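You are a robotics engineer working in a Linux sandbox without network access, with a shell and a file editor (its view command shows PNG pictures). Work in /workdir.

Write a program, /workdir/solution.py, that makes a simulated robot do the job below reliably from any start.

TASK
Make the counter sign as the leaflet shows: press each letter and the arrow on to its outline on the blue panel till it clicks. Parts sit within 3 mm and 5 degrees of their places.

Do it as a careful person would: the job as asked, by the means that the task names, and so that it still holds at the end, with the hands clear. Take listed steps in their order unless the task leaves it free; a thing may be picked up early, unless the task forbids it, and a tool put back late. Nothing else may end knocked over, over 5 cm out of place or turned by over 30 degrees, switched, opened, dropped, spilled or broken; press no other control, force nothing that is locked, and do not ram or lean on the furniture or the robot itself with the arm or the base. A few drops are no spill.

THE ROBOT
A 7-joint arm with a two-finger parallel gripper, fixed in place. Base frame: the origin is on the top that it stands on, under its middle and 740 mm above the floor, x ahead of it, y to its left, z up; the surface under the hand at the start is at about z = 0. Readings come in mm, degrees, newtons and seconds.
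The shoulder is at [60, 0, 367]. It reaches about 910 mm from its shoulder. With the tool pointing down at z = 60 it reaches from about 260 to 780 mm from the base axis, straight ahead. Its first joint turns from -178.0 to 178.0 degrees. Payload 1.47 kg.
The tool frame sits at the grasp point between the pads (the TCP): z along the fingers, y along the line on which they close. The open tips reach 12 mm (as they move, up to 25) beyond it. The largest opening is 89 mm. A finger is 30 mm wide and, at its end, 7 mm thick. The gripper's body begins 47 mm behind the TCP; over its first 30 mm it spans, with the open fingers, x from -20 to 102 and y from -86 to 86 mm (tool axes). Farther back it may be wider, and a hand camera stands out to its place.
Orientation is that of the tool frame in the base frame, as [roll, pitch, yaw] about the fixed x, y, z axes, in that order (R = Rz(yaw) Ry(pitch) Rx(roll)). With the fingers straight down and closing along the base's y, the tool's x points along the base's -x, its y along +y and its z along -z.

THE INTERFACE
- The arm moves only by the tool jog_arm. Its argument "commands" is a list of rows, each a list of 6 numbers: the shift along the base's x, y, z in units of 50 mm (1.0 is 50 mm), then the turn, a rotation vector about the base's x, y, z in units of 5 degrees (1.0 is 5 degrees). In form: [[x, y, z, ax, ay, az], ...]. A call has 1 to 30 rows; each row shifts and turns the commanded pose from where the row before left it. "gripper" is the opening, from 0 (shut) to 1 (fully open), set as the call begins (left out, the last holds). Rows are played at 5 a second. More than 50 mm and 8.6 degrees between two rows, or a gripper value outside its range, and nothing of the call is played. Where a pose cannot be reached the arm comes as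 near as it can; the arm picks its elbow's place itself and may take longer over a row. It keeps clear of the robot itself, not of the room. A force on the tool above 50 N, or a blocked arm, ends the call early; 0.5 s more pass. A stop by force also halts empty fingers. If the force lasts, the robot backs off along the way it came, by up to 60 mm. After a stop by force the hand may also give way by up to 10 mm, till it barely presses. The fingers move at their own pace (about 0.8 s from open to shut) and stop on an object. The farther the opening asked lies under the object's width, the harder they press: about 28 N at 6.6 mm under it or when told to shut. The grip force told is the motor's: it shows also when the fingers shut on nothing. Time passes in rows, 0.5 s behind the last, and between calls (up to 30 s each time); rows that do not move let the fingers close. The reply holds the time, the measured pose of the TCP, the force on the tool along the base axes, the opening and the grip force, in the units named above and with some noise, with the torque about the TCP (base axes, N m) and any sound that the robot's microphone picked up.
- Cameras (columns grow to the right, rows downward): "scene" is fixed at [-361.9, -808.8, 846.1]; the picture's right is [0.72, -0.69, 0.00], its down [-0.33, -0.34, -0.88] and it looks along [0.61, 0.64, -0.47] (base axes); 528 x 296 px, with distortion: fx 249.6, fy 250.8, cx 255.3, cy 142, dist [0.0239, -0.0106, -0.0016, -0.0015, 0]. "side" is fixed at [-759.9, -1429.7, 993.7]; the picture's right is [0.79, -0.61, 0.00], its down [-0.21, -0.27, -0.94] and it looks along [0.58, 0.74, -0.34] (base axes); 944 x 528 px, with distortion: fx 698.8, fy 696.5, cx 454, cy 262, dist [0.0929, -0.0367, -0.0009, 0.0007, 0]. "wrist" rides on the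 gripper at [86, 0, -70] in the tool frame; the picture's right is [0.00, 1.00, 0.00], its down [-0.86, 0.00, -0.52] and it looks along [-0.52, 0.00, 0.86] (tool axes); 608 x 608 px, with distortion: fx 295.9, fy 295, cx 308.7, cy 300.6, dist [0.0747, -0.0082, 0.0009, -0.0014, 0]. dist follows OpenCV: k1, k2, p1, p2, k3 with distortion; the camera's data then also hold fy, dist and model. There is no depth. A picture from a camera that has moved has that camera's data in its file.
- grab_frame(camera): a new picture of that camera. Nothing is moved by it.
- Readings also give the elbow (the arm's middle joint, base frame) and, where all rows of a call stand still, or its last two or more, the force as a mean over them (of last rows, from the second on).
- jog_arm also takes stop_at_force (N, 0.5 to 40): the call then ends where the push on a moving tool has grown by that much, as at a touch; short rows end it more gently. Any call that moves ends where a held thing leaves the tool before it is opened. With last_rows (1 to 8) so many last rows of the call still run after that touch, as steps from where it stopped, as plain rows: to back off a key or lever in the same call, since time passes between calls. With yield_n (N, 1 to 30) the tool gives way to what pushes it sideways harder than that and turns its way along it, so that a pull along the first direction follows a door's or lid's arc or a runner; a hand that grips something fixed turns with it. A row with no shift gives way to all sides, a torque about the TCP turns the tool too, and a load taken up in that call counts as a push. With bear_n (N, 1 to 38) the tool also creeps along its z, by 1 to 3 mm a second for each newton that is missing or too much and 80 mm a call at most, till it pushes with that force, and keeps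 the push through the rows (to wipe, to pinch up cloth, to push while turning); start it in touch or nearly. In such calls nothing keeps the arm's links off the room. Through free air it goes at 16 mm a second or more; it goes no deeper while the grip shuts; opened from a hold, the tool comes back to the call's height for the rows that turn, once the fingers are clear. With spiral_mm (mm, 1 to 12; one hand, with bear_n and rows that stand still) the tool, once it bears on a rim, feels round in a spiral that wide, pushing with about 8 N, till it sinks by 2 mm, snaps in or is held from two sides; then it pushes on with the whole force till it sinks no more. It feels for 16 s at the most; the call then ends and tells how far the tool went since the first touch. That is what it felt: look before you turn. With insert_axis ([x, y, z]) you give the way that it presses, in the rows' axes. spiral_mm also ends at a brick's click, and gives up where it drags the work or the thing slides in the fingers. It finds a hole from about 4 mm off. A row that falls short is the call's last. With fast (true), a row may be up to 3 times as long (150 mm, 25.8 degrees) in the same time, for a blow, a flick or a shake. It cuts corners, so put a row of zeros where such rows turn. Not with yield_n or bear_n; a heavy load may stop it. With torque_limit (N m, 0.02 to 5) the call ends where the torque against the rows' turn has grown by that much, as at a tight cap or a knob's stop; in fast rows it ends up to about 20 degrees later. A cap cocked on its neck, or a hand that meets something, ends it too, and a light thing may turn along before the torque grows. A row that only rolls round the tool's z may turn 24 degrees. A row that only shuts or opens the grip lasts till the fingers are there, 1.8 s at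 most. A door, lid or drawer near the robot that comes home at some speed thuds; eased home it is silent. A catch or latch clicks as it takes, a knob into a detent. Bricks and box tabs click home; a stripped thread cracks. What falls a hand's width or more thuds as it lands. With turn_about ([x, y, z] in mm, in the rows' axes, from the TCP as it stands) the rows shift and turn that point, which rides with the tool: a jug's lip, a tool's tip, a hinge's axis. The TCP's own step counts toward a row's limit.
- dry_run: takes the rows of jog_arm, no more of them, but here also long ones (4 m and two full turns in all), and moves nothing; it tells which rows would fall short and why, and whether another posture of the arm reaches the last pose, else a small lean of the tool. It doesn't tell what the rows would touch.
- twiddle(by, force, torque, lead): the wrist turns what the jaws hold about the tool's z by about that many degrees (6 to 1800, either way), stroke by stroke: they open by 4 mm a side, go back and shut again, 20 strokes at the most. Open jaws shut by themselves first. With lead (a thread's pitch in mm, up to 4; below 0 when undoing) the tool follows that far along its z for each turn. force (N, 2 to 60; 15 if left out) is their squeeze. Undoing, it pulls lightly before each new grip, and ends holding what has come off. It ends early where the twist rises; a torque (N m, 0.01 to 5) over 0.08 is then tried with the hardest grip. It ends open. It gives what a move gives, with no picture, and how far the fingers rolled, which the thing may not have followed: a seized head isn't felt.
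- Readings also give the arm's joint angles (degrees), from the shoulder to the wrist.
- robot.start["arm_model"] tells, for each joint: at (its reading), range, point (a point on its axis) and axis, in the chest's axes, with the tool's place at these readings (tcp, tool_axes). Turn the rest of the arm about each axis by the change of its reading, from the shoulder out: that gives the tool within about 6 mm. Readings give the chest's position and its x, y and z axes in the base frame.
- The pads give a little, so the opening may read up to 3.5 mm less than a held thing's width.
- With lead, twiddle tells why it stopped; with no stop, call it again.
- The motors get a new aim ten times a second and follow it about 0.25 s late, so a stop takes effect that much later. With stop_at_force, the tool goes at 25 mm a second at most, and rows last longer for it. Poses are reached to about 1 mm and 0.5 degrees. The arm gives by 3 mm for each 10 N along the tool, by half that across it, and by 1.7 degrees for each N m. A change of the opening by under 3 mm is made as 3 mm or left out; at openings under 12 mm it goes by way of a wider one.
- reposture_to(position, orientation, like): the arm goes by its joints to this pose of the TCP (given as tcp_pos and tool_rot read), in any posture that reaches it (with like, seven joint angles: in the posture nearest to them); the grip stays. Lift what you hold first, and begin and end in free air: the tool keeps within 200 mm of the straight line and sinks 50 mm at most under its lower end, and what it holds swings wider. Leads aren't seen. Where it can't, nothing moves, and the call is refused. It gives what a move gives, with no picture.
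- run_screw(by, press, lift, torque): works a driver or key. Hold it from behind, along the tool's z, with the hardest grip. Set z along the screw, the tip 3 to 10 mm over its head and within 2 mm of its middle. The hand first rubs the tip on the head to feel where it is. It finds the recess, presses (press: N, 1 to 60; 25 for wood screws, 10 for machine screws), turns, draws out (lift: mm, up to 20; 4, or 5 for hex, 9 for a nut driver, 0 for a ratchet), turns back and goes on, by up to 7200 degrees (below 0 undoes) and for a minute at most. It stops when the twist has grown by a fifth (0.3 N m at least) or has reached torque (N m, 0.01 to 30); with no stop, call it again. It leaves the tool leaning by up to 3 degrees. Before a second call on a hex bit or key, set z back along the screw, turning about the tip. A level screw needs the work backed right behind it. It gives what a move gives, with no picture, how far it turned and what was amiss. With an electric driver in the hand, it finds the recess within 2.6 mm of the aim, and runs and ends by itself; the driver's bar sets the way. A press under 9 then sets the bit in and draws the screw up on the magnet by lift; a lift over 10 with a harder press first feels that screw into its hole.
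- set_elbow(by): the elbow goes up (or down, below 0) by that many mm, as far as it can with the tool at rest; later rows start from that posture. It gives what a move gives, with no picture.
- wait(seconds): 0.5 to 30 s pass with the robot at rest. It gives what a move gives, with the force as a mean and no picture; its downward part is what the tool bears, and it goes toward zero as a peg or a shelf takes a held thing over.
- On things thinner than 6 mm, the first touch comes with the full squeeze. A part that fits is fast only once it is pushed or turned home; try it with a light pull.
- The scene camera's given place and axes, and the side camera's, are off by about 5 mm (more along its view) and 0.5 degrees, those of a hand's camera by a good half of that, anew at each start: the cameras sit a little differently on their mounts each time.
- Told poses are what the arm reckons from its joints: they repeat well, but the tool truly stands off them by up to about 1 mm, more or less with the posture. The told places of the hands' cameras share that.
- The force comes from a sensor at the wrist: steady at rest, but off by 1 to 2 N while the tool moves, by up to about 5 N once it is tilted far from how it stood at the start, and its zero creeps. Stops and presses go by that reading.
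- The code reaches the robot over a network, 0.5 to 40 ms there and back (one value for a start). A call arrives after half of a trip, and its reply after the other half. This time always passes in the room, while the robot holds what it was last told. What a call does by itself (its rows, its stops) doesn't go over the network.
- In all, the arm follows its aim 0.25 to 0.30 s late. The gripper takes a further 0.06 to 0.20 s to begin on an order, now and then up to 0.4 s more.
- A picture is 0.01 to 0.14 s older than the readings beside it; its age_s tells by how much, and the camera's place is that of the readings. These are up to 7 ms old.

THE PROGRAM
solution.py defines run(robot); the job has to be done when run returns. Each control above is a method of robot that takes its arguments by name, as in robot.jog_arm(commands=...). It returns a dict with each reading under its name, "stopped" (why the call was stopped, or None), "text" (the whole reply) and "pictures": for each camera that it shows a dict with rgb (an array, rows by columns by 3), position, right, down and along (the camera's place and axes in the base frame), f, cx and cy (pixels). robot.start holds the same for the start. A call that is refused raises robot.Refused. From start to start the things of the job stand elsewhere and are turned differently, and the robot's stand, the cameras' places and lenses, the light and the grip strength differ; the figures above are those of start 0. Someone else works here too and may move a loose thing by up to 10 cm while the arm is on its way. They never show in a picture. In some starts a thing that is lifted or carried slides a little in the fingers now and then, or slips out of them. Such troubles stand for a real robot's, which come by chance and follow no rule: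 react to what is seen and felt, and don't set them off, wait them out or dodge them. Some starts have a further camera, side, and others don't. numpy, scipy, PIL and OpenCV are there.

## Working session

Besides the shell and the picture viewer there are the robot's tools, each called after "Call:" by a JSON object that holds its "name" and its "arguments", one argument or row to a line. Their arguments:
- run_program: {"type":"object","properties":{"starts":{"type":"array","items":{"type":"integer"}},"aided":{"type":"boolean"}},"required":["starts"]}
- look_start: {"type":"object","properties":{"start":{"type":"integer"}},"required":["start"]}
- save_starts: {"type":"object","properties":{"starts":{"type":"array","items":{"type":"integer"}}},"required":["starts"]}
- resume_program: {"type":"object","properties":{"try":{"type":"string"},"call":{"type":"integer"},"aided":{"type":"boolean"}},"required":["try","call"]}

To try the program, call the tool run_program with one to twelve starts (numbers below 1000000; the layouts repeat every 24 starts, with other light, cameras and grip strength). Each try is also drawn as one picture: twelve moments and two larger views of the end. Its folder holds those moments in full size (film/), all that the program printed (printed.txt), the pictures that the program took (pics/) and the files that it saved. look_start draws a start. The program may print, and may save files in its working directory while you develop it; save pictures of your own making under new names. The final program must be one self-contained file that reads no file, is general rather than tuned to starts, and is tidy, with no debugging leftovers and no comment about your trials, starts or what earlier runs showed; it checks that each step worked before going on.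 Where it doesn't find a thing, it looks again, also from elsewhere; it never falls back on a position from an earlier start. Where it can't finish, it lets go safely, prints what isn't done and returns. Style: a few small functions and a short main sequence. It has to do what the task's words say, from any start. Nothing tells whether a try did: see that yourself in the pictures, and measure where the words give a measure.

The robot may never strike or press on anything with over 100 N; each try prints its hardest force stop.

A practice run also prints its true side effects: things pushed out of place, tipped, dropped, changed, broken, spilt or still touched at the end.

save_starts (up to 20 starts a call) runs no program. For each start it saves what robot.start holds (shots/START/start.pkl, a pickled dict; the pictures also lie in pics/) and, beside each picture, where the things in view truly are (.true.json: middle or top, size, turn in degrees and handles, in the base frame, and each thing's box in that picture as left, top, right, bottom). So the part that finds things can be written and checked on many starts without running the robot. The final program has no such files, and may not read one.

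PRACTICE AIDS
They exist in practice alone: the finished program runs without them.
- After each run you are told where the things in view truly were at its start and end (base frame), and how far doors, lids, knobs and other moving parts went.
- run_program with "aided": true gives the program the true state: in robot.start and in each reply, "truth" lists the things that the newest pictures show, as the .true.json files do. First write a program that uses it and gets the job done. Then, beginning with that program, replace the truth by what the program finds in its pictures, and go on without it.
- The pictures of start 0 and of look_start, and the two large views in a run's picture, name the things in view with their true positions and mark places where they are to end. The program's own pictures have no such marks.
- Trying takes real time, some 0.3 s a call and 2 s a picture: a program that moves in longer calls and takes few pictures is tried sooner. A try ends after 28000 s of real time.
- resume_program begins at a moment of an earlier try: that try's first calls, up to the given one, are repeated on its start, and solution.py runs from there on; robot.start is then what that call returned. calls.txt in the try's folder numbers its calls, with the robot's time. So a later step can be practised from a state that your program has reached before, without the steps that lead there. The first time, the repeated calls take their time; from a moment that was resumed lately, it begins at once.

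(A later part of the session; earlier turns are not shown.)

```bash
cd /workdir && ls parts dev && wc -l solution.py parts/*.py && cat dev/final.sh
```

```text
dev:
base.py
build.sh
cam.py
e1.py
e2.py
e3.py
e4.py
faces.py
far.py
final.sh
fitpanel.py
held.py
hook.py
joints.py
kin.py
layouts.py
lib.py
load.py
mc.py
mont.py
old
onestep.py
phantom.py
plan.py
press.py
presstail.py
score.py
shots.py
spoil.py
tail.py
wrist.py

parts:
a_geom.py
b_shapes.py
c_vision.py
d_find.py
e_arm.py
f_plan.py
g_job.py
  1353 solution.py
    83 parts/a_geom.py
   109 parts/b_shapes.py
   194 parts/c_vision.py
   148 parts/d_find.py
   266 parts/e_arm.py
   127 parts/f_plan.py
   441 parts/g_job.py
  2721 total
cd /workdir; cat parts/*.py | grep -v "^ *log(" > solution.py; python3 -c "import ast;ast.parse(open('solution.py').read())"; grep -n "log(" solution.py; wc -l solution.py
```

```bash
cd /workdir && sed -n 1,520p solution.py
```

```text
"""Assemble the PAY HERE counter sign: find each part, set it on its studs and press it home."""
import re
from dataclasses import dataclass, replace
from functools import lru_cache
from itertools import islice, product

import cv2
import numpy as np
from scipy import ndimage
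from scipy.optimize import least_squares
from scipy.spatial.transform import Rotation

# ---------------------------------------------------------------- poses (4 x 4; mm and degrees)


def pose(rotation=np.eye(3), position=(0, 0, 0)):
    matrix = np.eye(4)
    matrix[:3, :3], matrix[:3, 3] = rotation, position
    return matrix


def shift(x=0.0, y=0.0, z=0.0):
    return pose(position=(x, y, z))


def spin(x=0.0, y=0.0, z=0.0):
    return pose(Rotation.from_rotvec([x, y, z], degrees=True).as_matrix())


def twist(six):
    return shift(*six[:3]) @ spin(*six[3:])


def untwist(matrix):
    return np.r_[matrix[:3, 3], Rotation.from_matrix(matrix[:3, :3]).as_rotvec(degrees=True)]


def inverse(matrix):
    return pose(matrix[:3, :3].T, -matrix[:3, :3].T @ matrix[:3, 3])


def carry(matrix, points):
    return np.asarray(points) @ matrix[:3, :3].T + matrix[:3, 3]


def gap(first, second):
    """Distance and angle between two poses."""
    six = untwist(inverse(first) @ second)
    return np.linalg.norm(six[:3]), np.linalg.norm(six[3:])


def close(first, second, distance, angle):
    return bool(np.all(np.less(gap(first, second), (distance, angle))))


def heading(matrix):
    return np.degrees(np.arctan2(matrix[1, 0] - matrix[0, 1], matrix[0, 0] + matrix[1, 1]))


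def tilt(matrix):
    return np.degrees(np.arccos(np.clip(matrix[2, 2], -1, 1)))


def slant(matrix):
    """The tilt of a flat thing, whichever side is up."""
    return min(tilt(matrix), 180 - tilt(matrix))


def levelled(matrix, z):
    return shift(*matrix[:2, 3], z) @ spin(z=heading(matrix))


def wrap(degrees):
    return (degrees + 180) % 360 - 180


def unit(vectors):
    return vectors / (np.linalg.norm(vectors, axis=-1, keepdims=True) + 1e-12)


def grid(*axes):
    return np.stack(np.meshgrid(*axes, indexing="ij"), -1).reshape(-1, len(axes)).astype(float)


# ---------------------------------------------------------------- the kit


def arc(x, y, radius, first, last, count):
    angles = np.radians(np.linspace(first, last, count))
    return list(zip(x + radius * np.cos(angles), y + radius * np.sin(angles)))


# Rims run counter-clockwise and holes clockwise, about the middle of each part.
SHAPES = {
    "P": [[(-21, -26), (-9, -26), (-9, -8), *arc(4, 9, 17, -90, 90, 11), (-21, 26)],
          [(-9, 3.5), (-9, 14.5), *arc(4, 9, 5.5, 90, -90, 6)]],
    "A": [[(-24, -26), (-11, -26), (-7.8, -16), (7.8, -16), (11, -26), (24, -26), (7, 26), (-7, 26)],
          [(-4.7, -6), (0, 9.5), (4.7, -6)]],
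    "Y": [[(-6.2, -26), (6.2, -26), (6.2, -4), (23, 26), (8.5, 26), (0, 9), (-8.5, 26), (-23, 26), (-6.2, -4)]],
    "arrow": [[(-23.5, -8), (-0.5, -8), (-0.5, -23), (23.5, 0), (-0.5, 23), (-0.5, 8), (-23.5, 8)]],
    "H": [[(-21, -26), (-9, -26), (-9, -5.5), (9, -5.5), (9, -26), (21, -26), (21, 26), (9, 26), (9, 5.5),
           (-9, 5.5), (-9, 26), (-21, 26)]],
    "E": [[(-19, -26), (19, -26), (19, -14), (-7, -14), (-7, -5.5), (15, -5.5), (15, 5.5), (-7, 5.5), (-7, 14),
           (19, 14), (19, 26), (-19, 26)]],
    "R": [[(-22, -26), (-10, -26), (-10, -8), (-2, -8), (8, -26), (22, -26), *arc(3, 9, 17, -61, 90, 10), (-22, 26)],
          [(-10, 3.5), (-10, 14.5), *arc(3, 9, 5.5, 90, -90, 6)]],
}
# The leaflet's steps in their order: part, and its place on the panel.
STEPS = [("P", -96, 40), ("A", -32, 40), ("Y", 32, 40), ("arrow", 96.5, 40),
         ("H", -96, -40), ("E", -32, -40), ("R", 33, -40), ("E", 96, -40)]
# The half turn that brings a part's back up and leaves its shape as it was, where there is one.
SYMMETRY = {"A": spin(y=180), "Y": spin(y=180), "H": spin(y=180), "E": spin(180), "arrow": spin(180)}
HALF = 8.0                  # half of a part's thickness
PANEL_TOP, STUD, BOARD_TOP = 12.0, 6.0, 9.0
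PANEL_HALF = np.array([145.0, 95.0])
BORDER = [(-139.7, -89.7), (139.7, -89.7), (139.7, 89.7), (-139.7, 89.7)]
OUTLINE_INSET = 0.85
PRINT_SCALE = np.array([286 / 290, 186 / 190, 1])       # the print stops short of the panel's rim


def along_loops(loops, spacing, margin):
    """Points along polygon sides, clear of the corners, and their outward normals."""
    points, normals = [], []
    for loop in map(np.array, loops):
        for first, second in zip(loop, np.roll(loop, -1, 0)):
            length = np.linalg.norm(second - first)
            count = max(1, int((length - 2 * margin) / spacing + 1))
            for part in (np.linspace(margin, length - margin, count) / length if count > 1 else [0.5]):
                points.append([*(first + part * (second - first)), 0])
                normals.append([(second - first)[1] / length, (first - second)[0] / length, 0])
    return np.array(points), np.array(normals)


@lru_cache(None)
def depth_map(name):
    """Signed distance into a part's face, at 4 cells a millimetre."""
    face = np.zeros((641, 641), np.uint8)
    cv2.fillPoly(face, [np.int32(np.array(loop) * 64 + 5120) for loop in SHAPES[name]], 1, shift=4)
    return (ndimage.distance_transform_edt(face) - ndimage.distance_transform_edt(1 - face)) / 4


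def depth_in(name, points):
    cells = np.clip(np.rint(points[..., :2] * 4).astype(int) + 320, 0, 640)
    return depth_map(name)[cells[..., 1], cells[..., 0]]


def corners(name):
    return np.array([(x, y, z) for x, y in SHAPES[name][0] for z in (-HALF, HALF)])


@lru_cache(None)
def prism_edges(name):
    """Points on a part's top, bottom and upright edges: place, direction and the normals of both sides."""
    points, normals = along_loops(SHAPES[name], 1.5, 1.2)
    tangents = np.cross([0, 0, 1], normals)
    rows = [np.c_[points + (0, 0, z), tangents, normals, normals] for z in (HALF, -HALF)]
    for loop in SHAPES[name]:
        sides = along_loops([loop], 1e3, 0)[1]
        for corner, before, after in zip(loop, np.roll(sides, 1, 0), sides):
            rows.append([[*corner, z, 0, 0, 1, *before, *after] for z in np.linspace(-6, 6, 7)])
    return np.split(np.vstack(rows), 4, axis=1)


def seen_edges(name, eye):
    """The edges of a part that an eye sees: place, direction, outward normal, and which lie against the background."""
    points, tangents, before, after = prism_edges(name)
    side = (1, 1, np.sign(eye[2]))
    rays, normals = eye * side - points, unit(before + after)
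    contour = (np.sum(rays * before, 1) > 0) != (np.sum(rays * after, 1) > 0)
    heights = np.linspace(-HALF, HALF, 17) - points[:, 2:]
    path = (points + 0.9 * normals)[:, None] + heights[..., None] * (rays / rays[:, 2:])[:, None]
    inside = depth_in(name, path) > 0
    keep = ~(inside & (heights > 0)).any(1) & (contour | (tangents[:, 2] == 0))
    return points[keep] * side, tangents[keep], normals[keep], ~inside.any(1)[keep]


@lru_cache(None)
def printed_lines(step):
    """Points and normals of the outline printed for a step, or of the panel's border for None."""
    if step is None:
        points, normals = along_loops([BORDER], 2.5, 8)
    else:
        name, x, y = STEPS[step]
        points, normals = along_loops(SHAPES[name], 2.5, 2.5)
        points = points - OUTLINE_INSET * normals + (x, y, 0)
    return points * PRINT_SCALE, normals


def seat(step):
    """Where a step's part sits, in the frame of the panel's face."""
    return shift(*STEPS[step][1:], HALF)


# ---------------------------------------------------------------- seeing


class View:
    """A picture with its camera; `mount` corrects the camera's told place."""

    def __init__(self, picture, mount=np.eye(4)):
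        axes = np.array([picture["right"], picture["down"], picture["along"]]).T
        self.told = pose(Rotation.from_matrix(axes).as_matrix(), picture["position"])
        self.eye = self.told @ mount
        self.focal = np.array([picture["f"], picture.get("fy", picture["f"])])
        self.centre = np.array([picture["cx"], picture["cy"]])
        self.dist = picture.get("dist", np.zeros(5))
        self.rgb = cv2.GaussianBlur(np.float32(picture["rgb"]), (0, 0), 0.7)
        red, green, blue = cv2.split(self.rgb)
        low, high = self.rgb.min(2), self.rgb.max(2)
        self.white = low - 0.7 * (high - low)
        self.yellow = np.minimum(red, green) - 1.3 * blue
        self.ink = (2 * red + green) / 3
        self.blue = np.clip((blue - green) / (0.4 * green + 5), 0, 1)
        self.table = np.float32((green > 1.15 * red) & (green > blue) & (green > 35))
        self.level = np.median(green[self.table > 0] if self.table.mean() > 0.03 else green[:len(green) // 2])
        dark = ndimage.binary_opening((high < 0.5 * self.level) & (high - low < 0.18 * self.level), iterations=3)
        dark[int(self.centre[1] + 0.78 * self.focal[1]):] = True
        patches = ndimage.label(dark)[0]
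        self.hand = np.float32(patches == patches[-1, 0])       # the dark patch that joins the picture's foot
        pale = cv2.morphologyEx(np.float32(low > 0.65 * high), cv2.MORPH_OPEN, np.ones((11, 11)))
        self.covered = np.maximum(self.hand, pale)

    def channel(self, name):
        return self.yellow if name == "arrow" else self.white

    def pixels(self, points):
        local = carry(inverse(self.eye), points)
        x, y = np.moveaxis(np.clip(local[..., :2] / np.maximum(local[..., 2:], 1e-3), -1.6, 1.6), -1, 0)
        k1, k2, p1, p2, k3 = self.dist
        r2 = x * x + y * y
        gain = 1 + r2 * (k1 + r2 * (k2 + r2 * k3))
        bent = np.stack([x * gain + 2 * p1 * x * y + p2 * (r2 + 2 * x * x),
                         y * gain + 2 * p2 * x * y + p1 * (r2 + 2 * y * y)], -1)
        return bent * self.focal + self.centre

    def read(self, image, pixels, outside=np.nan):
        pixels = np.float32(pixels)
        return cv2.remap(image, pixels[..., 0], pixels[..., 1], cv2.INTER_LINEAR, borderValue=(outside,) * 3)

    def flatten(self, image, plane, half, cell):
        """The image as it lies on a plane's square of 2 * half; rows run along its y and columns along its x."""
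        y, x = np.mgrid[-half:half + 0.1:cell, -half:half + 0.1:cell]
        return self.read(image, self.pixels(carry(plane, np.stack([x, y, 0 * x], -1))))

    def across(self, place, points, tangents, normals):
        """Pixels of a thing's edge points, and the outward direction across each edge."""
        pixels = self.pixels(carry(place, points))
        ways = unit(self.pixels(carry(place, points + 0.1 * tangents)) - pixels)[:, ::-1] * (1, -1)
        outward = self.pixels(carry(place, points + 0.1 * normals)) - pixels
        return pixels, ways * np.sign(np.sum(ways * outward, 1, keepdims=True))

    def profiles(self, image, pixels, ways, reach):
        """The image across each edge, two samples a pixel."""
        offsets = np.arange(-2 * reach, 2 * reach + 1) / 2
        return self.read(image, pixels[:, None] + offsets[:, None] * ways[:, None])


def peaks(responses, floor):
    """Offset in pixels of each row's best peak, near ones preferred, and how far to trust it."""
    responses = np.nan_to_num(responses)
    left, middle, right = responses[:, :-2], responses[:, 1:-1], responses[:, 2:]
    offsets = (np.arange(middle.shape[1]) - middle.shape[1] // 2) / 2
    merit = np.sqrt(np.abs(middle)) * ((middle > left) & (middle >= right) & (middle > 0))
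    best = (merit / (1 + (offsets / offsets[-1]) ** 2)).argmax(1)
    left, middle, right, merit = (array[np.arange(len(best)), best] for array in (left, middle, right, merit))
    fine = np.clip(0.25 * (left - right) / np.minimum(left - 2 * middle + right, -1e-6), -0.5, 0.5)
    return offsets[best] + fine, np.clip(merit ** 2 / floor - 0.5, 0, 1)


def part_edges(view, name, place, reach):
    """Where the picture shows a part's edges: points, pixels, directions, offsets, trust and outward sign."""
    points, tangents, normals, free = seen_edges(name, carry(inverse(place), view.eye[:3, 3]))
    pixels, ways = view.across(place, points, tangents, normals)
    colour = view.profiles(view.channel(name), pixels, ways, reach + 1)
    light = view.profiles(view.ink, pixels, ways, reach + 1)
    fall, crease = colour[:, :-2] - colour[:, 2:], light[:, :-2] - light[:, 2:]
    offsets, trust = peaks(np.where(free[:, None], fall, np.maximum(crease, -0.5 * crease)), np.where(free, 6, 4))
    shown = view.read(view.hand, (pixels - 3 * ways)[None])[0] < 0.5
    return [array[shown] for array in (points, pixels, ways, offsets, trust, free * 1.0)]


def panel_lines(view, done, place, reach):
    """Like part_edges, for the panel's border, its open outlines and the parts of the first `done` steps."""
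    points, normals = map(np.vstack, zip(*map(printed_lines, [None, *range(done, len(STEPS))])))
    pixels, ways = view.across(place, points, np.cross([0, 0, 1], normals), normals)
    ink = view.profiles(view.ink, pixels, ways, reach + 4)
    left, middle, right = ink[:, :-14], ink[:, 7:-7], ink[:, 14:]
    ridge = np.where(middle > np.maximum(left, right) - 3, middle - (left + right) / 2, 0)
    offsets, trust = peaks(ridge, 10)
    shown = view.profiles(view.covered, pixels, ways, 4).max(1) < 0.5
    found = [[array[shown] for array in (points, pixels, ways, offsets, trust, 0 * trust)]]
    for step in range(done):
        points, *rest = part_edges(view, STEPS[step][0], place @ seat(step), reach)
        found.append([array[::3] for array in (carry(seat(step), points), *rest)])
    return [np.concatenate(arrays) for arrays in zip(*found)]


def align(view, measure, place, slack, reaches):
    """Draw a pose on to measured edges, within `slack` (mm, degrees) of where it begins; also gives the match."""
    first, swell = place, 0.0
    stiffness = np.diag(1 / np.r_[slack, 0.3] ** 2)
    nudges = [twist(0.01 * row) for row in np.eye(6)]
    for reach in reaches:
        points, pixels, ways, offsets, trust, outward = measure(place, reach)
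        if trust.sum() < 20:
            return place, 0.0
        slopes = [np.sum((view.pixels(carry(place @ nudge, points)) - pixels) * ways, 1) / 0.01 for nudge in nudges]
        slopes, moved = np.column_stack([*slopes, outward]), np.r_[untwist(inverse(first) @ place), swell]
        offsets, step = offsets - swell * outward, np.zeros(7)
        for spread in (0.6 * reach, 0.3 * reach, 0.2 * reach):
            weights = trust / (1 + ((offsets - slopes @ step) / spread) ** 2) ** 2 / reach ** 2
            step = np.linalg.solve((slopes.T * weights) @ slopes + stiffness,
                                   (slopes.T * weights) @ offsets - stiffness @ moved)
        place, swell = place @ twist(step[:6]), swell + step[6]
    hits = trust * np.exp(-((offsets - slopes @ step) / 0.8) ** 2)
    return place, hits.sum() / max(len(hits), 130)


def fit_part(view, name, guess, tilt_slack):
    scale = view.focal[0] / np.linalg.norm(guess[:3, 3] - view.eye[:3, 3])
    wide = max(3, round(3 * scale))
    slack, reaches = (8, 8, 5, tilt_slack, tilt_slack, 15), [wide, wide, max(3, wide // 2), 3, 2, 2, 2]
    return align(view, lambda place, reach: part_edges(view, name, place, reach), guess, slack, reaches)


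def fit_panel(view, done, guess, slack=(10, 10, 3, 0.4, 0.4, 5)):
    return align(view, lambda place, reach: panel_lines(view, done, place, reach), guess, slack, [9, 9, 6, 4, 3, 2, 2])


def sketch(name, rotation):
    """A part as seen along z from above, at 1 mm a pixel: its face 1, its sides a half."""
    canvas = np.zeros((160, 160), np.uint8)
    faces, near = [], np.copysign(HALF, rotation[2, 2])
    for loop in SHAPES[name]:
        top, foot = (np.int32((np.c_[loop, np.full(len(loop), z)] @ rotation[:2].T) * 32 + 1272) for z in (near, -near))
        for side in np.stack([top, np.roll(top, 1, 0), np.roll(foot, 1, 0), foot], 1):
            cv2.fillConvexPoly(canvas, side, 128, shift=4)
        faces.append(top)
    cv2.fillPoly(canvas, faces, 255, shift=4)
    return cv2.resize(canvas, (80, 80), interpolation=cv2.INTER_AREA).astype(np.float32) / 255


def match_part(view, name, point, rotations, radius=18, keep=3):
    """The best poses of a part within `radius` of a point, out of these rotations: (pose, match), best first."""
    back = unit(view.eye[:3, 3] - point)
    across = unit(np.cross(view.eye[:3, 1], -back))
    screen = pose(np.column_stack([across, np.cross(back, across), back]), point)
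    patch = cv2.GaussianBlur(view.flatten(view.channel(name), screen, radius + 39.5, 1), (0, 0), 1.0)
    slope = np.nan_to_num(np.gradient(patch))
    slope /= np.hypot(*slope) + 4
    rims = -np.float32(np.gradient(slope[0], axis=0) + np.gradient(slope[1], axis=1))
    found = []
    for rotation in rotations:
        drawn = sketch(name, screen[:3, :3].T @ rotation)
        _, best, _, (x, y) = cv2.minMaxLoc(cv2.matchTemplate(rims, drawn, cv2.TM_CCORR))
        found.append((best / np.hypot(*np.gradient(drawn)).sum(), rotation, x - radius, y - radius))
    found.sort(key=lambda entry: -entry[0])
    fits = []
    for _, rotation, x, y in found[:keep]:
        ray = carry(screen, [x, y, 0]) - view.eye[:3, 3]
        guess = pose(rotation, view.eye[:3, 3] + ray * (point[2] - view.eye[2, 3]) / ray[2])
        fits.append(fit_part(view, name, guess, 12 if slant(guess) > 5 else 1))
    return sorted(fits, key=lambda fit: -fit[1])


def read_face(view, name, place):
    """Of the flat side that a part turns to the camera: how blue it is, its sockets, and whether it is the back."""
    side = np.copysign(HALF, carry(inverse(place), view.eye[:3, 3])[2])
    ink, blue = (view.flatten(image, place @ shift(z=side), 30, 0.5) for image in (view.ink, view.blue))
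    inside = (depth_in(name, np.mgrid[-30:30.1:0.5, -30:30.1:0.5].T) > 4) & np.isfinite(ink)
    ink = np.nan_to_num(ink)
    filled = cv2.morphologyEx(ink, cv2.MORPH_CLOSE, cv2.getStructuringElement(cv2.MORPH_ELLIPSE, (15, 15)))
    pits = (1 - ink / (filled + 1)) * inside
    sockets = np.sum((pits > 0.25) & (pits == ndimage.maximum_filter(pits, 31)))
    return blue[inside].mean() if inside.any() else 1, sockets, side < 0


def tipped(tilts, ways, yaws):
    """Rotations at these tilts, with so many directions of tilt and so many turns of the part."""
    return [(spin(z=360 * way / ways) @ spin(angle) @ spin(z=360 * yaw / yaws))[:3, :3]
            for angle, way, yaw in product(tilts, range(ways), range(yaws))]


LYING, LEANING = tipped([0], 1, 45), tipped([19], 6, 36)
OVERTURNED = tipped([180], 1, 45) + tipped([161], 6, 36)
STEEP = tipped([42, 138], 12, 30) + tipped([65, 90, 115], 24, 30)

# ---------------------------------------------------------------- finding

CHART, CHART_HALF, CELL = shift(300), 800, 4.0      # a map of all that the arm can reach
CHART_POINTS = carry(CHART, np.mgrid[0:1, -800:801:CELL, -800:801:CELL][::-1, 0].transpose(1, 2, 0))
LEAFLET_FACE = carry(shift(y=-97) @ spin(63), grid(np.linspace(-195, 195, 27), np.linspace(15, 280, 18), [0]))
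SURE, LIKELY, FAINT = 0.72, 0.58, 0.43              # shares of a thing's edges that the picture bears out


@dataclass(eq=False)
class Part:
    name: str
    place: np.ndarray
    match: float
    near: bool = False      # seen from close by


def chart(view, image, z):
    return view.flatten(np.where(view.hand > 0, np.nan, image), CHART @ shift(z=z), CHART_HALF, CELL)


def box_means(image, yaw, *boxes):
    """At each cell of a chart, the weighted sum of its means over turned boxes (left, right, front, back, weight)."""
    x, y, _ = carry(spin(z=-yaw), np.mgrid[0:1, -260:261:CELL, -260:261:CELL][::-1, 0].T).T
    kernel = np.zeros(x.shape, np.float32)
    for left, right, front, back, weight in boxes:
        inside = (x > left) & (x < right) & (y > front) & (y < back)
        kernel[inside] += weight / inside.sum()
    return cv2.filter2D(np.float32(image), -1, kernel, borderType=cv2.BORDER_CONSTANT)


def best_place(scores, yaw, z):
    _, best, _, (column, row) = cv2.minMaxLoc(scores)
    return shift(*CHART_POINTS[row, column, :2], z) @ spin(z=yaw), best


def search_panel(view, done):
    """The panel's face anywhere in a picture, and its match."""
    blue, (x, y) = np.nan_to_num(chart(view, view.blue, PANEL_TOP), nan=0.3), PANEL_HALF
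    boxes = (-x, x, -y, y, 1), (-x - 16, x + 16, -y - 16, y + 16, -1)
    found = [best_place(box_means(blue, yaw, *boxes), yaw, PANEL_TOP) for yaw in range(0, 180, 4)]
    found.sort(key=lambda entry: -entry[1])
    fits = [fit_panel(view, done, place @ spin(z=half)) for place, _ in found[:3] for half in (0, 180)]
    return max(fits, key=lambda fit: fit[1])


def printed_face(views, leaflet):
    """How much the pictures show a printed page where this leaflet's face would be, up to 1."""
    facing = [view for view in views if carry(inverse(leaflet), view.eye[:3, 3]) @ (0, -0.89, 0.45) > 150]
    pixels = [view.pixels(carry(leaflet, LEAFLET_FACE))[None] for view in facing]
    seen = np.vstack([np.zeros((1, 3))] + [view.read(cv2.merge([view.blue, view.table, view.hand]), at)[0]
                                           for view, at in zip(facing, pixels)])
    blue, table, _ = seen[seen[:, 2] == 0].mean(0)
    return min(blue / 0.12, 1) - 3 * table


def bare_table(views):
    return np.nan_to_num([chart(view, view.table, 0) for view in views]).max(0)


def search_leaflet(views, panel):
    """The leaflet near the panel, and its score: its footprint is paper from all sides, with bare table before it."""
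    bare = bare_table(views)
    paper = np.array([chart(view, np.clip(2.5 * view.white / view.level - 1.7, 0, 1), 0) for view in views])
    paper = (1 - bare) * np.nansum(paper, 0) / np.maximum(np.isfinite(paper).sum(0), 1)
    to_panel, found = panel[:3, 3] - CHART_POINTS, []
    for yaw in range(0, 360, 3):
        scores = box_means(paper, yaw, (-210, 210, -97, 97, 1.5)) + box_means(
            bare, yaw, (-210, 210, -117, -97, 0.6), (-230, -210, -97, -57, 0.2), (210, 230, -97, -57, 0.2),
            (-210, 210, -97, -57, -1), (-210, 210, -97, 97, -1))
        near = (to_panel @ spin(z=yaw)[:3, 1] < -140) & (np.linalg.norm(to_panel, axis=2) < 500)
        place, score = best_place(scores * near, yaw, 0)
        found.append((place, score + printed_face(views, place)))
    return max(found, key=lambda entry: entry[1])


def in_sight(view, points, leaflet):
    """Which points the picture shows, hidden neither by the hand nor by the leaflet."""
    paths = np.linspace(points, view.eye[:3, 3], 40).reshape(-1, 3)
    clear = leaflet_distance(paths, leaflet).reshape(40, -1).min(0) > 8
    return clear & (view.read(view.hand, view.pixels(points)[None])[0] < 0.5)


def kin(name):
    """The parts that have this one's colour."""
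    return ["arrow"] if name == "arrow" else list("PAYHER")


def spots(view, panel, leaflet):
    """Small white or yellow things on the table: where each is, and the parts that it could be."""
    on_table = ndimage.gaussian_filter(np.nan_to_num(chart(view, view.table, 0)), 70 / CELL) > 0.08
    on_table |= np.linalg.norm(CHART_POINTS - panel[:3, 3], axis=2) < 350
    found = []
    for image, share, names in ((view.white, 1.05, kin("P")), (view.yellow, 0.45, kin("arrow"))):
        mask = np.nan_to_num(chart(view, np.float32(image > share * view.level), BOARD_TOP + HALF + 4))
        heaps = ndimage.gaussian_filter(mask, 13 / CELL) - ndimage.gaussian_filter(mask, 30 / CELL)
        tops = (heaps > 0.13) & (heaps == ndimage.maximum_filter(heaps, 13)) & on_table
        points = CHART_POINTS[tops] + (0, 0, BOARD_TOP + HALF)
        found += [(point, names) for point in points if in_sight(view, point[None], leaflet)[0]]
    return found


def merit(part):
    """A shape that explains more edges wins, as an R over the P in it; a tilt has to earn its keep."""
    doubt = np.interp(slant(part.place), [4, 6, 30, 40, 70, 80], [0, 0.04, 0.04, 0.1, 0.1, 0])
    return (part.match - 0.45 - doubt) * len(prism_edges(part.name)[0]) ** 0.8


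def solid_part(view, name, place, match):
    """The part that a fit stands for: printed outlines are none, and a side with sockets is the back."""
    blue, sockets, back = read_face(view, name, place)
    if sockets == (0 if back else 2) and name in SYMMETRY:
        place = place @ SYMMETRY[name]
    return Part(name, place, match if blue < 0.3 else 0)


def name_part(view, point, names, known=(), wanted=None):
    """The part that fits best at a point: turned as a known one was, lying or leaning, or the wanted one any way."""
    as_before = [part.place[:3, :3] for part in known]
    as_before += [max(LYING + OVERTURNED[:45], key=lambda flat: np.sum(flat * turn)) for turn in as_before]
    fits = []
    for rotations in filter(None, (as_before, LYING, LEANING)):
        fits += [solid_part(view, name, *fit) for name in names for fit in match_part(view, name, point, rotations)]
        best = max(fits, key=merit)
        if best.match > SURE:
            names = [best.name]
        if best.match > 0.85:
            break
    for rotations, middle in ((OVERTURNED, point), (STEEP, point + (0, 0, 7))):
        if wanted and max(fits, key=merit).match < SURE:
            fits += [solid_part(view, wanted, *fit) for fit in match_part(view, wanted, middle, rotations, keep=8)]
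    return max(fits, key=merit)
```

```bash
cd /workdir && cat parts/e_arm.py parts/f_plan.py
```

```text
# ---------------------------------------------------------------- the arm

SHOULDER = np.array([60.0, 0.0, 367.0])
MAST = np.array([-100.0, 175.0])
UPPER_ARM, FOREARM, WRIST_OFFSET, HAND_LENGTH = 297.7, 351.2, 76.0, 247.0
WRIST_SWINGS = [spin(z=angle) for angle in (-45, 0, 45)]    # the arm may put its wrist this far round the tool
FLIP = spin(180)            # turns an upright frame into one with the fingers down
OPEN = 88.9
CAMERA = np.array([86.0, 0.0, -70.0])
CARRY, HIGH = 42.0, 380.0   # heights that clear all that lies about, and all that stands


class Trouble(Exception):
    """A step did not work out; the message says which."""


def cheapest(options, missing):
    """The option of least cost out of (option, cost) pairs."""
    option, cost = min(options, key=lambda pair: pair[1], default=(None, np.inf))
    if cost == np.inf:
        raise Trouble(missing)
    return option


def tip_length(width):
    """How far the fingertips reach beyond the TCP at an opening."""
    return np.interp(width, [0, 13, 27, 40, 51, 59, 71, 89], [24.8, 25.2, 25, 24, 22.7, 21.1, 18.4, 12.3])


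@lru_cache(999)
def finger_points(width):
    tips = grid(np.linspace(-15, 15, 9), [0, 3.3, 6.5], [0, -6, -13, -20])
    backs = grid(np.linspace(-15, 15, 5), [0, 12.5], [-20, -32, -45])
    finger = np.vstack([tips, backs, grid([-18, 0, 18], [20], [-45])]) + (0, width / 2, tip_length(width))
    return np.vstack([finger, finger * (1, -1, 1)])


BODY = np.vstack([grid([-22, 0, 22], np.linspace(-86, 86, 7), [-47, -77]),
                  grid([-40, 0, 40], np.linspace(-60, 60, 5), [-85, -120, -160]),
                  grid([50, 75, 102], [-45, 0, 45], [-47, -75, -105])])


def hand_points(width):
    return np.vstack([finger_points(width)[::2], BODY])


def azimuth(point):
    return np.degrees(np.arctan2(point[1], point[0] - SHOULDER[0]))


def tool_pose(point, roll=0.0, lean=0.0):
    """Fingers down at a point, leaning outward by `lean`; at roll 0 the camera is on the far side."""
    return shift(*point) @ spin(z=azimuth(point)) @ spin(y=-lean) @ spin(z=roll) @ FLIP


def lookout(way, lean):
    """A pose high above everything, towards an azimuth."""
    return tool_pose(carry(shift(SHOULDER[0]) @ spin(z=way), [460, 0, HIGH]), 0, lean)


def attitude(tool):
    """A tool's lean (a rotation vector) and roll, seen from the shoulder."""
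    upright = spin(z=-azimuth(tool[:3, 3])) @ tool @ FLIP
    roll = heading(upright)
    return untwist(upright @ spin(z=-roll))[3:], roll


def limbs(tool):
    """Wrist and elbow for a tool pose with the elbow up, and the wrist's distance from the shoulder."""
    flange = carry(tool, [0, 0, -HAND_LENGTH])
    outward = unit((flange - SHOULDER) * (1, 1, 0))
    wrist = flange - WRIST_OFFSET * unit(outward - tool[:3, 2] * (outward @ tool[:3, 2]))
    span = np.linalg.norm(wrist - SHOULDER)
    line, foot = (wrist - SHOULDER) / span, (span ** 2 + UPPER_ARM ** 2 - FOREARM ** 2) / (2 * span)
    rise = np.sqrt(max(UPPER_ARM ** 2 - foot ** 2, 0)) * unit(np.array([0, 0, 1]) - line * line[2])
    return wrist, SHOULDER + foot * line + rise, span


def plain_posture(tool):
    """Rough joint angles for a tool pose with the elbow straight above."""
    wrist, elbow, _ = limbs(tool)
    outward = spin(z=azimuth(tool[:3, 3]))[:3, 0]
    upper, fore, hand = (np.degrees(np.arctan2(link @ outward, link[2]))
                         for link in (elbow - SHOULDER, wrist - elbow, tool[:3, 2]))
    upper, fore = upper - 10.2, fore % 360 + 12.8
    return np.array([azimuth(tool[:3, 3]), upper, 0, fore - upper, 0, hand % 360 - fore, -attitude(tool)[1]])


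def strain(tool):
    """How awkward a pose is for the arm; infinite where it is out of reach."""
    span, (lean, roll) = limbs(tool)[2], attitude(tool)
    if not 140 < span < 646 or abs(roll) > 168:
        return np.inf
    excess = [(span - 600) / 40, (190 - span) / 18, (abs(lean[0]) - 32) / 4, -plain_posture(tool)[5] / 10]
    return (np.linalg.norm(lean) / 20) ** 2 + (roll / 130) ** 4 + np.sum(np.maximum(excess, 0) ** 2)


def box_distance(points, low, high):
    beyond = np.maximum(np.subtract(low, points), np.subtract(points, high))
    return np.linalg.norm(np.maximum(beyond, 0), axis=1) + np.minimum(beyond.max(1), 0)


def leaflet_distance(points, leaflet):
    """The leaflet is a wedge whose printed face looks along its -y."""
    x, y, z = carry(inverse(leaflet), points).T
    return np.maximum.reduce([np.abs(x) - 210, z - 265, y - 97, -97 - y, 0.451 * z - 0.893 * (y + 97)])


def stand_distance(points):
    column = np.hypot(*(points - SHOULDER)[:, :2].T) - 66
    return np.minimum(box_distance(points, (-135, -125, 68), (135, 225, 100)), column)


def clearance(tool, hand, leaflet):
    """Spare room, beyond the safety margins, between the arm and the leaflet, the robot's stand or the table."""
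    hand, flange, (wrist, elbow, _) = carry(tool, hand), carry(tool, [0, 0, -HAND_LENGTH]), limbs(tool)
    forearms = [np.linspace(carry(tool @ swing @ inverse(tool), wrist), elbow, 6) for swing in WRIST_SWINGS]
    arm = np.vstack([np.linspace(carry(tool, [0, 0, -130]), flange, 4), *forearms])
    return min(stand_distance(hand).min() - 5, wrist[2] - 100, np.linalg.norm(elbow[:2] - MAST) - 135,
               leaflet_distance(hand, leaflet).min() - 20, leaflet_distance(arm, leaflet).min() - 70)


def lowest(tool, hand):
    return carry(tool, hand)[:, 2].min()


def sweep(first, last, stride, curved=False):
    """Poses from one to another, a row apart, rolling the way that the wrist can; straight or round the shoulder."""
    ends = []
    for tool in (first, last):
        x, y, z = tool[:3, 3]
        place = (azimuth((x, y)), np.hypot(x - SHOULDER[0], y)) if curved else (x, y)
        ends.append(np.hstack([place, z, *attitude(tool)]))
    for count in (1, 2, 3, 4, 6, 8, 10, 13, 16, 20, 25, 30, 40, 60):
        poses = []
        for a, b, z, *lean, roll in np.linspace(*ends, count + 1):
            point = carry(spin(z=a), [b, 0, z]) + (SHOULDER[0], 0, 0) if curved else (a, b, z)
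            poses.append(shift(*point) @ spin(z=azimuth(point)) @ spin(*lean) @ spin(z=roll) @ FLIP)
        if all(close(*pair, stride, 8) for pair in zip(poses, poses[1:])):
            break
    return poses[1:]


def routes(first, last, hand, leaflet, stride):
    """The ways between two poses that are clear of everything, low ones first."""
    least = min(0, clearance(first, hand, leaflet) - 2, clearance(last, hand, leaflet) - 2)
    floor = min(CARRY, lowest(first, hand), lowest(last, hand)) - 3
    tightest = min(170, limbs(first)[2], limbs(last)[2]) - 12
    for height, curved in product((0, 80, 120, 170, 240, 320), (False, True)):
        raised = [shift(z=max(0, height - tool[2, 3])) @ tool for tool in (first, last)]
        across = sweep(*raised, stride, curved)
        if height and limbs(raised[1])[2] > 640:
            across = [tool for tool in across if limbs(tool)[2] <= 640] or [raised[0]]
        up = sweep(first, raised[0], stride) if height > first[2, 3] else []
        poses = up + across + (sweep(across[-1], last, stride) if height > last[2, 3] else [])
        if all(tightest < limbs(tool)[2] < 648 and clearance(tool, hand, leaflet) >= least
               and lowest(tool, hand) >= floor for tool in poses):
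            yield poses


class Arm:
    """The robot, moved by poses."""

    def __init__(self, robot):
        self.robot, self.mount, self.clicks = robot, np.eye(4), 0
        self.hold = None        # the tool's pose in the frame of the part that it holds
        self.stuck = False      # the last way could not be followed to its end
        self.focus = SHOULDER   # where the part in work was last known to be
        self.note(robot.start)

    def note(self, reply):
        self.tool = pose(Rotation.from_euler("xyz", reply["tool_rot"], degrees=True).as_matrix(), reply["tcp_pos"])
        self.width = reply["gripper_width"]
        self.force, self.torque = np.array(reply["force"]), np.array(reply["moment"])
        self.elbow, self.joints = np.array(reply["elbow"]), np.array(reply["joint angles"])
        self.clicks += len(re.findall(r"heard:.*(?:snap|click)", reply["text"]))
        if self.hold is not None:
            self.focus = (self.tool @ inverse(self.hold))[:3, 3]
            if self.width < 8 or "left the tool" in (reply["stopped"] or ""):
                self.hold, self.stuck = None, False
                raise Trouble("the part slipped out of the fingers")
        return reply

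    def call(self, control, **arguments):
        try:
            return getattr(self.robot, control)(**arguments)
        except self.robot.Refused as refusal:
            raise Trouble(f"the robot refused a move ({refusal})") from refusal

    def shape(self):
        """Points on the hand and on what it holds, in the tool's frame."""
        load = [] if self.hold is None else carry(inverse(self.hold), grid([-24, 24], [-26, 26], [-HALF, HALF]))
        return np.vstack([hand_points(self.width), *load])

    def rows(self, poses):
        return np.round([[*((last - first)[:3, 3] / 50), *(untwist(last @ inverse(first))[3:] / 5)]
                         for first, last in zip([self.tool, *poses], poses)], 5).tolist()

    def play(self, poses, **options):
        """Move through poses; True if the move was stopped."""
        return bool(self.note(self.call("jog_arm", commands=self.rows(poses), **options))["stopped"])

    def line(self, goal, step=20.0, **options):
        """Move straight to a near pose; True if the move was stopped."""
        six = untwist(inverse(self.tool) @ goal)
        count = min(int(max(np.linalg.norm(six[:3]) / step, np.linalg.norm(six[3:]) / 6)) + 1, 30)
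        return self.play([self.tool @ twist(six * (k + 1) / count) for k in range(count)], **options)

    def rise(self, height):
        """Go straight up till all of the hand and its load is at least this high."""
        self.line(shift(z=max(0, height - lowest(self.tool, self.shape()))) @ self.tool, 14)

    def descend(self, goal, height, step, force):
        """Come straight down on to a pose from a height above it, stopping at a touch."""
        heights = np.linspace(height, 0, int(height / step) + 2)
        return self.play([shift(z=z) @ goal for z in heights], stop_at_force=force)

    def reaches(self, poses):
        """Whether the arm could move through these poses."""
        some = poses[::-len(poses) // 30][::-1]
        return "fall short" not in self.call("dry_run", commands=self.rows(some))["text"]

    def way_to(self, goal, leaflet):
        """A clear way to a pose, if possible one that the robot knows it can follow."""
        ways = []
        for poses in islice(routes(self.tool, goal, self.shape(), leaflet, 45 if self.hold is None else 30), 5):
            if self.reaches(poses):
                return poses
            ways.append(poses)
        return cheapest(((poses, len(poses)) for poses in ways), "there is no clear way")

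    def travel(self, goal, leaflet):
        """Go to a pose clear of everything, keeping the elbow above the arm and the joints unwound."""
        if self.hold is None and (self.stuck or np.abs(self.joints[[2, 4]]).max() > 65):
            self.look_out(np.clip(azimuth(self.tool[:3, 3]), -90, 90), 0)
        self.stuck = True
        poses = self.way_to(goal, leaflet)
        for piece in np.array_split(poses, len(poses) // 9 + 1):
            if self.play(list(piece)):
                raise Trouble("the arm was stopped on its way")
            if np.linalg.norm(self.elbow - limbs(self.tool)[1]) > 70:
                self.note(self.call("set_elbow", by=250))
            if not close(self.tool, piece[-1], 4, 2):
                self.line(piece[-1])
            if not close(self.tool, piece[-1], 20, 8):
                raise Trouble("a pose is out of reach")
        self.stuck = False

    def look_out(self, way, lean):
        """Go straight up and then by the joints to a lookout, ending with the elbow straight above."""
        if self.tool[2, 3] < HIGH - 10:
            self.line(shift(z=HIGH - self.tool[2, 3]) @ self.tool, 40)
        tool = lookout(way, lean)
        angles = Rotation.from_matrix(tool[:3, :3]).as_euler("xyz", degrees=True)
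        self.note(self.call("reposture_to", position=tool[:3, 3].tolist(), orientation=angles.tolist(),
                            like=plain_posture(tool).tolist()))

    def grip(self, width):
        self.hold = None
        self.play([self.tool], gripper=float(np.clip(width / OPEN, 0, 1)))

    def look(self):
        return View(self.call("grab_frame", camera="wrist")["pictures"]["wrist"], self.mount)


# ---------------------------------------------------------------- planning

TIP_RISE = 3.0              # of the fingertips above a part's back
GAPE = 14.0                 # how much wider than a part the fingers open to take it
HOVER = 55.0
MIRROR_Z, MIRROR_Y = np.diag([1, 1, -1, 1]), np.diag([1, -1, 1, 1])


@dataclass(eq=False)
class Pinch:
    tool: np.ndarray        # in the part's frame
    width: float
    cost: float
    turn: float             # of the closing line against the part


def pinch_at(rim, angle, lean, offset):
    """The pinch of a rim whose closing line is turned by `angle`, or None where the pads would find no hold."""
    low_corner = (-15 * np.sign(lean), 0, 0)
    tips = shift(offset, 0, TIP_RISE - HALF) @ spin(y=-lean) @ FLIP @ shift(*np.negative(low_corner))
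    covered = []
    for z, margin in ((HALF, -2), (HALF - 7, 1.5)):
        x, _, beyond = carry(inverse(tips), rim + (0, 0, z)).T
        covered.append((np.abs(x) < 15 - margin) & (beyond < -margin))
    if not covered[1].any():
        return None
    low, high = rim[covered[0], 1].min(), rim[covered[0], 1].max()
    near, far = (rim[covered[1] & (np.abs(rim[:, 1] - side) < 0.5), 0] for side in (low, high))
    if not (near.size and far.size and 11 < high - low < 66):
        return None
    lever = min(near.max() - far.min(), far.max() - near.min())
    middle = (max(near.min(), far.min()) + min(near.max(), far.max())) / 2
    insecure = 2.5 * np.exp(-lever / 4) + (middle / 25) ** 2 + ((tips[0, 3] - middle) / 25) ** 2
    hidden = (min(lean, 0) / 18) ** 2 + 3 * (high - low < 25)
    tool = spin(z=angle) @ shift(y=(low + high) / 2) @ tips @ shift(z=-tip_length(high - low))
    return Pinch(tool, high - low, insecure + hidden, angle) if lever > -3 else None


@lru_cache(None)
def pinches(name):
    """The best hold on a part's rim for each closing line and lean and, for a far part, poor ones by its near end."""
    rim, found = along_loops(SHAPES[name][:1], 0.5, 0)[0], []
    for angle, lean in product(range(0, 360, 6), (-32, -24, -12, 0, 12, 22, 32, 42, 52, 62)):
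        turned = carry(spin(z=-angle), rim)
        holds = list(filter(None, (pinch_at(turned, angle, lean, offset) for offset in range(-26, 27, 2))))
        found += sorted(holds, key=lambda hold: hold.cost)[:1]
        if lean > 40:
            found += [replace(hold, cost=hold.cost + 20) for hold in holds[:9:2]]
    return found


def holds_for(part):
    """The pinches from a part's upper side, each moved up as far as keeps the fingertips off the table."""
    found = []
    for pinch in pinches(part.name):
        upper, back = (np.eye(4), np.eye(4)) if tilt(part.place) < 90 else (MIRROR_Z, MIRROR_Y)
        tool = part.place @ upper @ pinch.tool @ back
        lift = np.clip(3 - min(lowest(tool, finger_points(pinch.width + gape)) for gape in (0, GAPE)), 0, 4.5)
        found.append(Pinch(upper @ shift(z=lift) @ pinch.tool @ back, pinch.width, pinch.cost + 0.3 * lift, pinch.turn))
    return found


def tippings(name, hold, width):
    """Poses in which to let go a part held by its back, with costs: the farther over and the lower, the better."""
    for angle in (64, 72, 80, 88, -64, -72, -80, -88):
        place = spin(*angle * unit(hold[:3, 1] * (1, 1, 0)))
        place = shift(z=-lowest(place, corners(name))) @ place
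        if tilt(place @ hold @ FLIP) < 66:
            fall = max(0, 17 - lowest(place @ hold, BODY), 6 - lowest(place @ hold, finger_points(width + GAPE)))
            yield shift(z=fall) @ place, (angle / 25) ** 2 - 6 + (fall / 12) ** 2


def hand_room(tool, width, others, panel):
    """The least distance from the hand, at this opening, to the panel or any of the other parts."""
    fingers, body = carry(tool, finger_points(width)), carry(tool, BODY)
    room = box_distance(carry(inverse(panel), fingers), (*-PANEL_HALF, -50), (*PANEL_HALF, -2)).min()
    for other in others:
        local, apart = carry(inverse(other.place), fingers), body - other.place[:3, 3]
        room = min(room, np.maximum(-depth_in(other.name, local), np.abs(local[:, 2]) - HALF).min(),
                   np.maximum(np.hypot(*apart[:, :2].T) - 45, apart[:, 2] - 20).min())
    return room


def seated_parts(panel, step):
    """What stands on the panel beside a step's place: the parts before it, and studs where the later ones go."""
    return [Part(STEPS[other][0], panel @ seat(other) @ shift(z=0 if other < step else STUD - 2 * HALF - 2), 1)
            for other in range(len(STEPS)) if other != step]


def effort(tool, width, others, panel, leaflet):
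    """The cost of coming down to a pose with the fingers among other parts; infinite where it can't be done."""
    above, hand = shift(z=HOVER) @ tool, hand_points(width)
    cost = max(strain(tool), strain(above))
    if cost == np.inf or lowest(tool, BODY) < 13 or lowest(tool, hand) < 2:
        return np.inf
    room, spare = hand_room(tool, width, others, panel), min(clearance(at, hand, leaflet) for at in (tool, above))
    if room < 1 or spare < -12:
        return np.inf
    return cost + (max(5 - room, 0) / 2) ** 2 + (max(10 - spare, 0) / 10) ** 2


def pokes(point):
    """Tool poses that put the end of the shut fingers on a point, each with the cost of its lean."""
    for roll, lean in product(range(-160, 161, 10), (-20, -12, -6, 0, 6, 12, 20, 30)):
        tool = tool_pose(point, roll, lean)
        tips = carry(tool, finger_points(0))
        end = tips[tips[:, 2] < tips[:, 2].min() + 0.5].mean(0)
        yield shift(*(point - end)) @ tool, np.abs(tool[2, :2]) @ (25, 12)


def viewpoints(point, distance, rolls, leaflet):
    """Tool poses from which the camera sees a point above the fingertips, each with its cost."""
    spot = CAMERA + distance * carry(spin(y=-20), [0, 0, 1])
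    for roll, lean in product(rolls, (-15, 0, 12, 25, 38)):
        tool = tool_pose(point, roll, lean) @ shift(*-spot)
        sight = np.linspace(point, carry(tool, CAMERA), 15)
        if strain(tool) < np.inf and leaflet_distance(sight, leaflet).min() > 25 and lowest(tool, hand_points(0)) > 60:
            spare = clearance(tool, hand_points(OPEN), leaflet)
            if spare > 0:
                yield tool, strain(tool) + max(30 - spare, 0) / 30


def turning(first, last):
    """The cost of rolling the hand from one pose to another."""
    return abs(attitude(first)[1] - attitude(last)[1]) / 300
```

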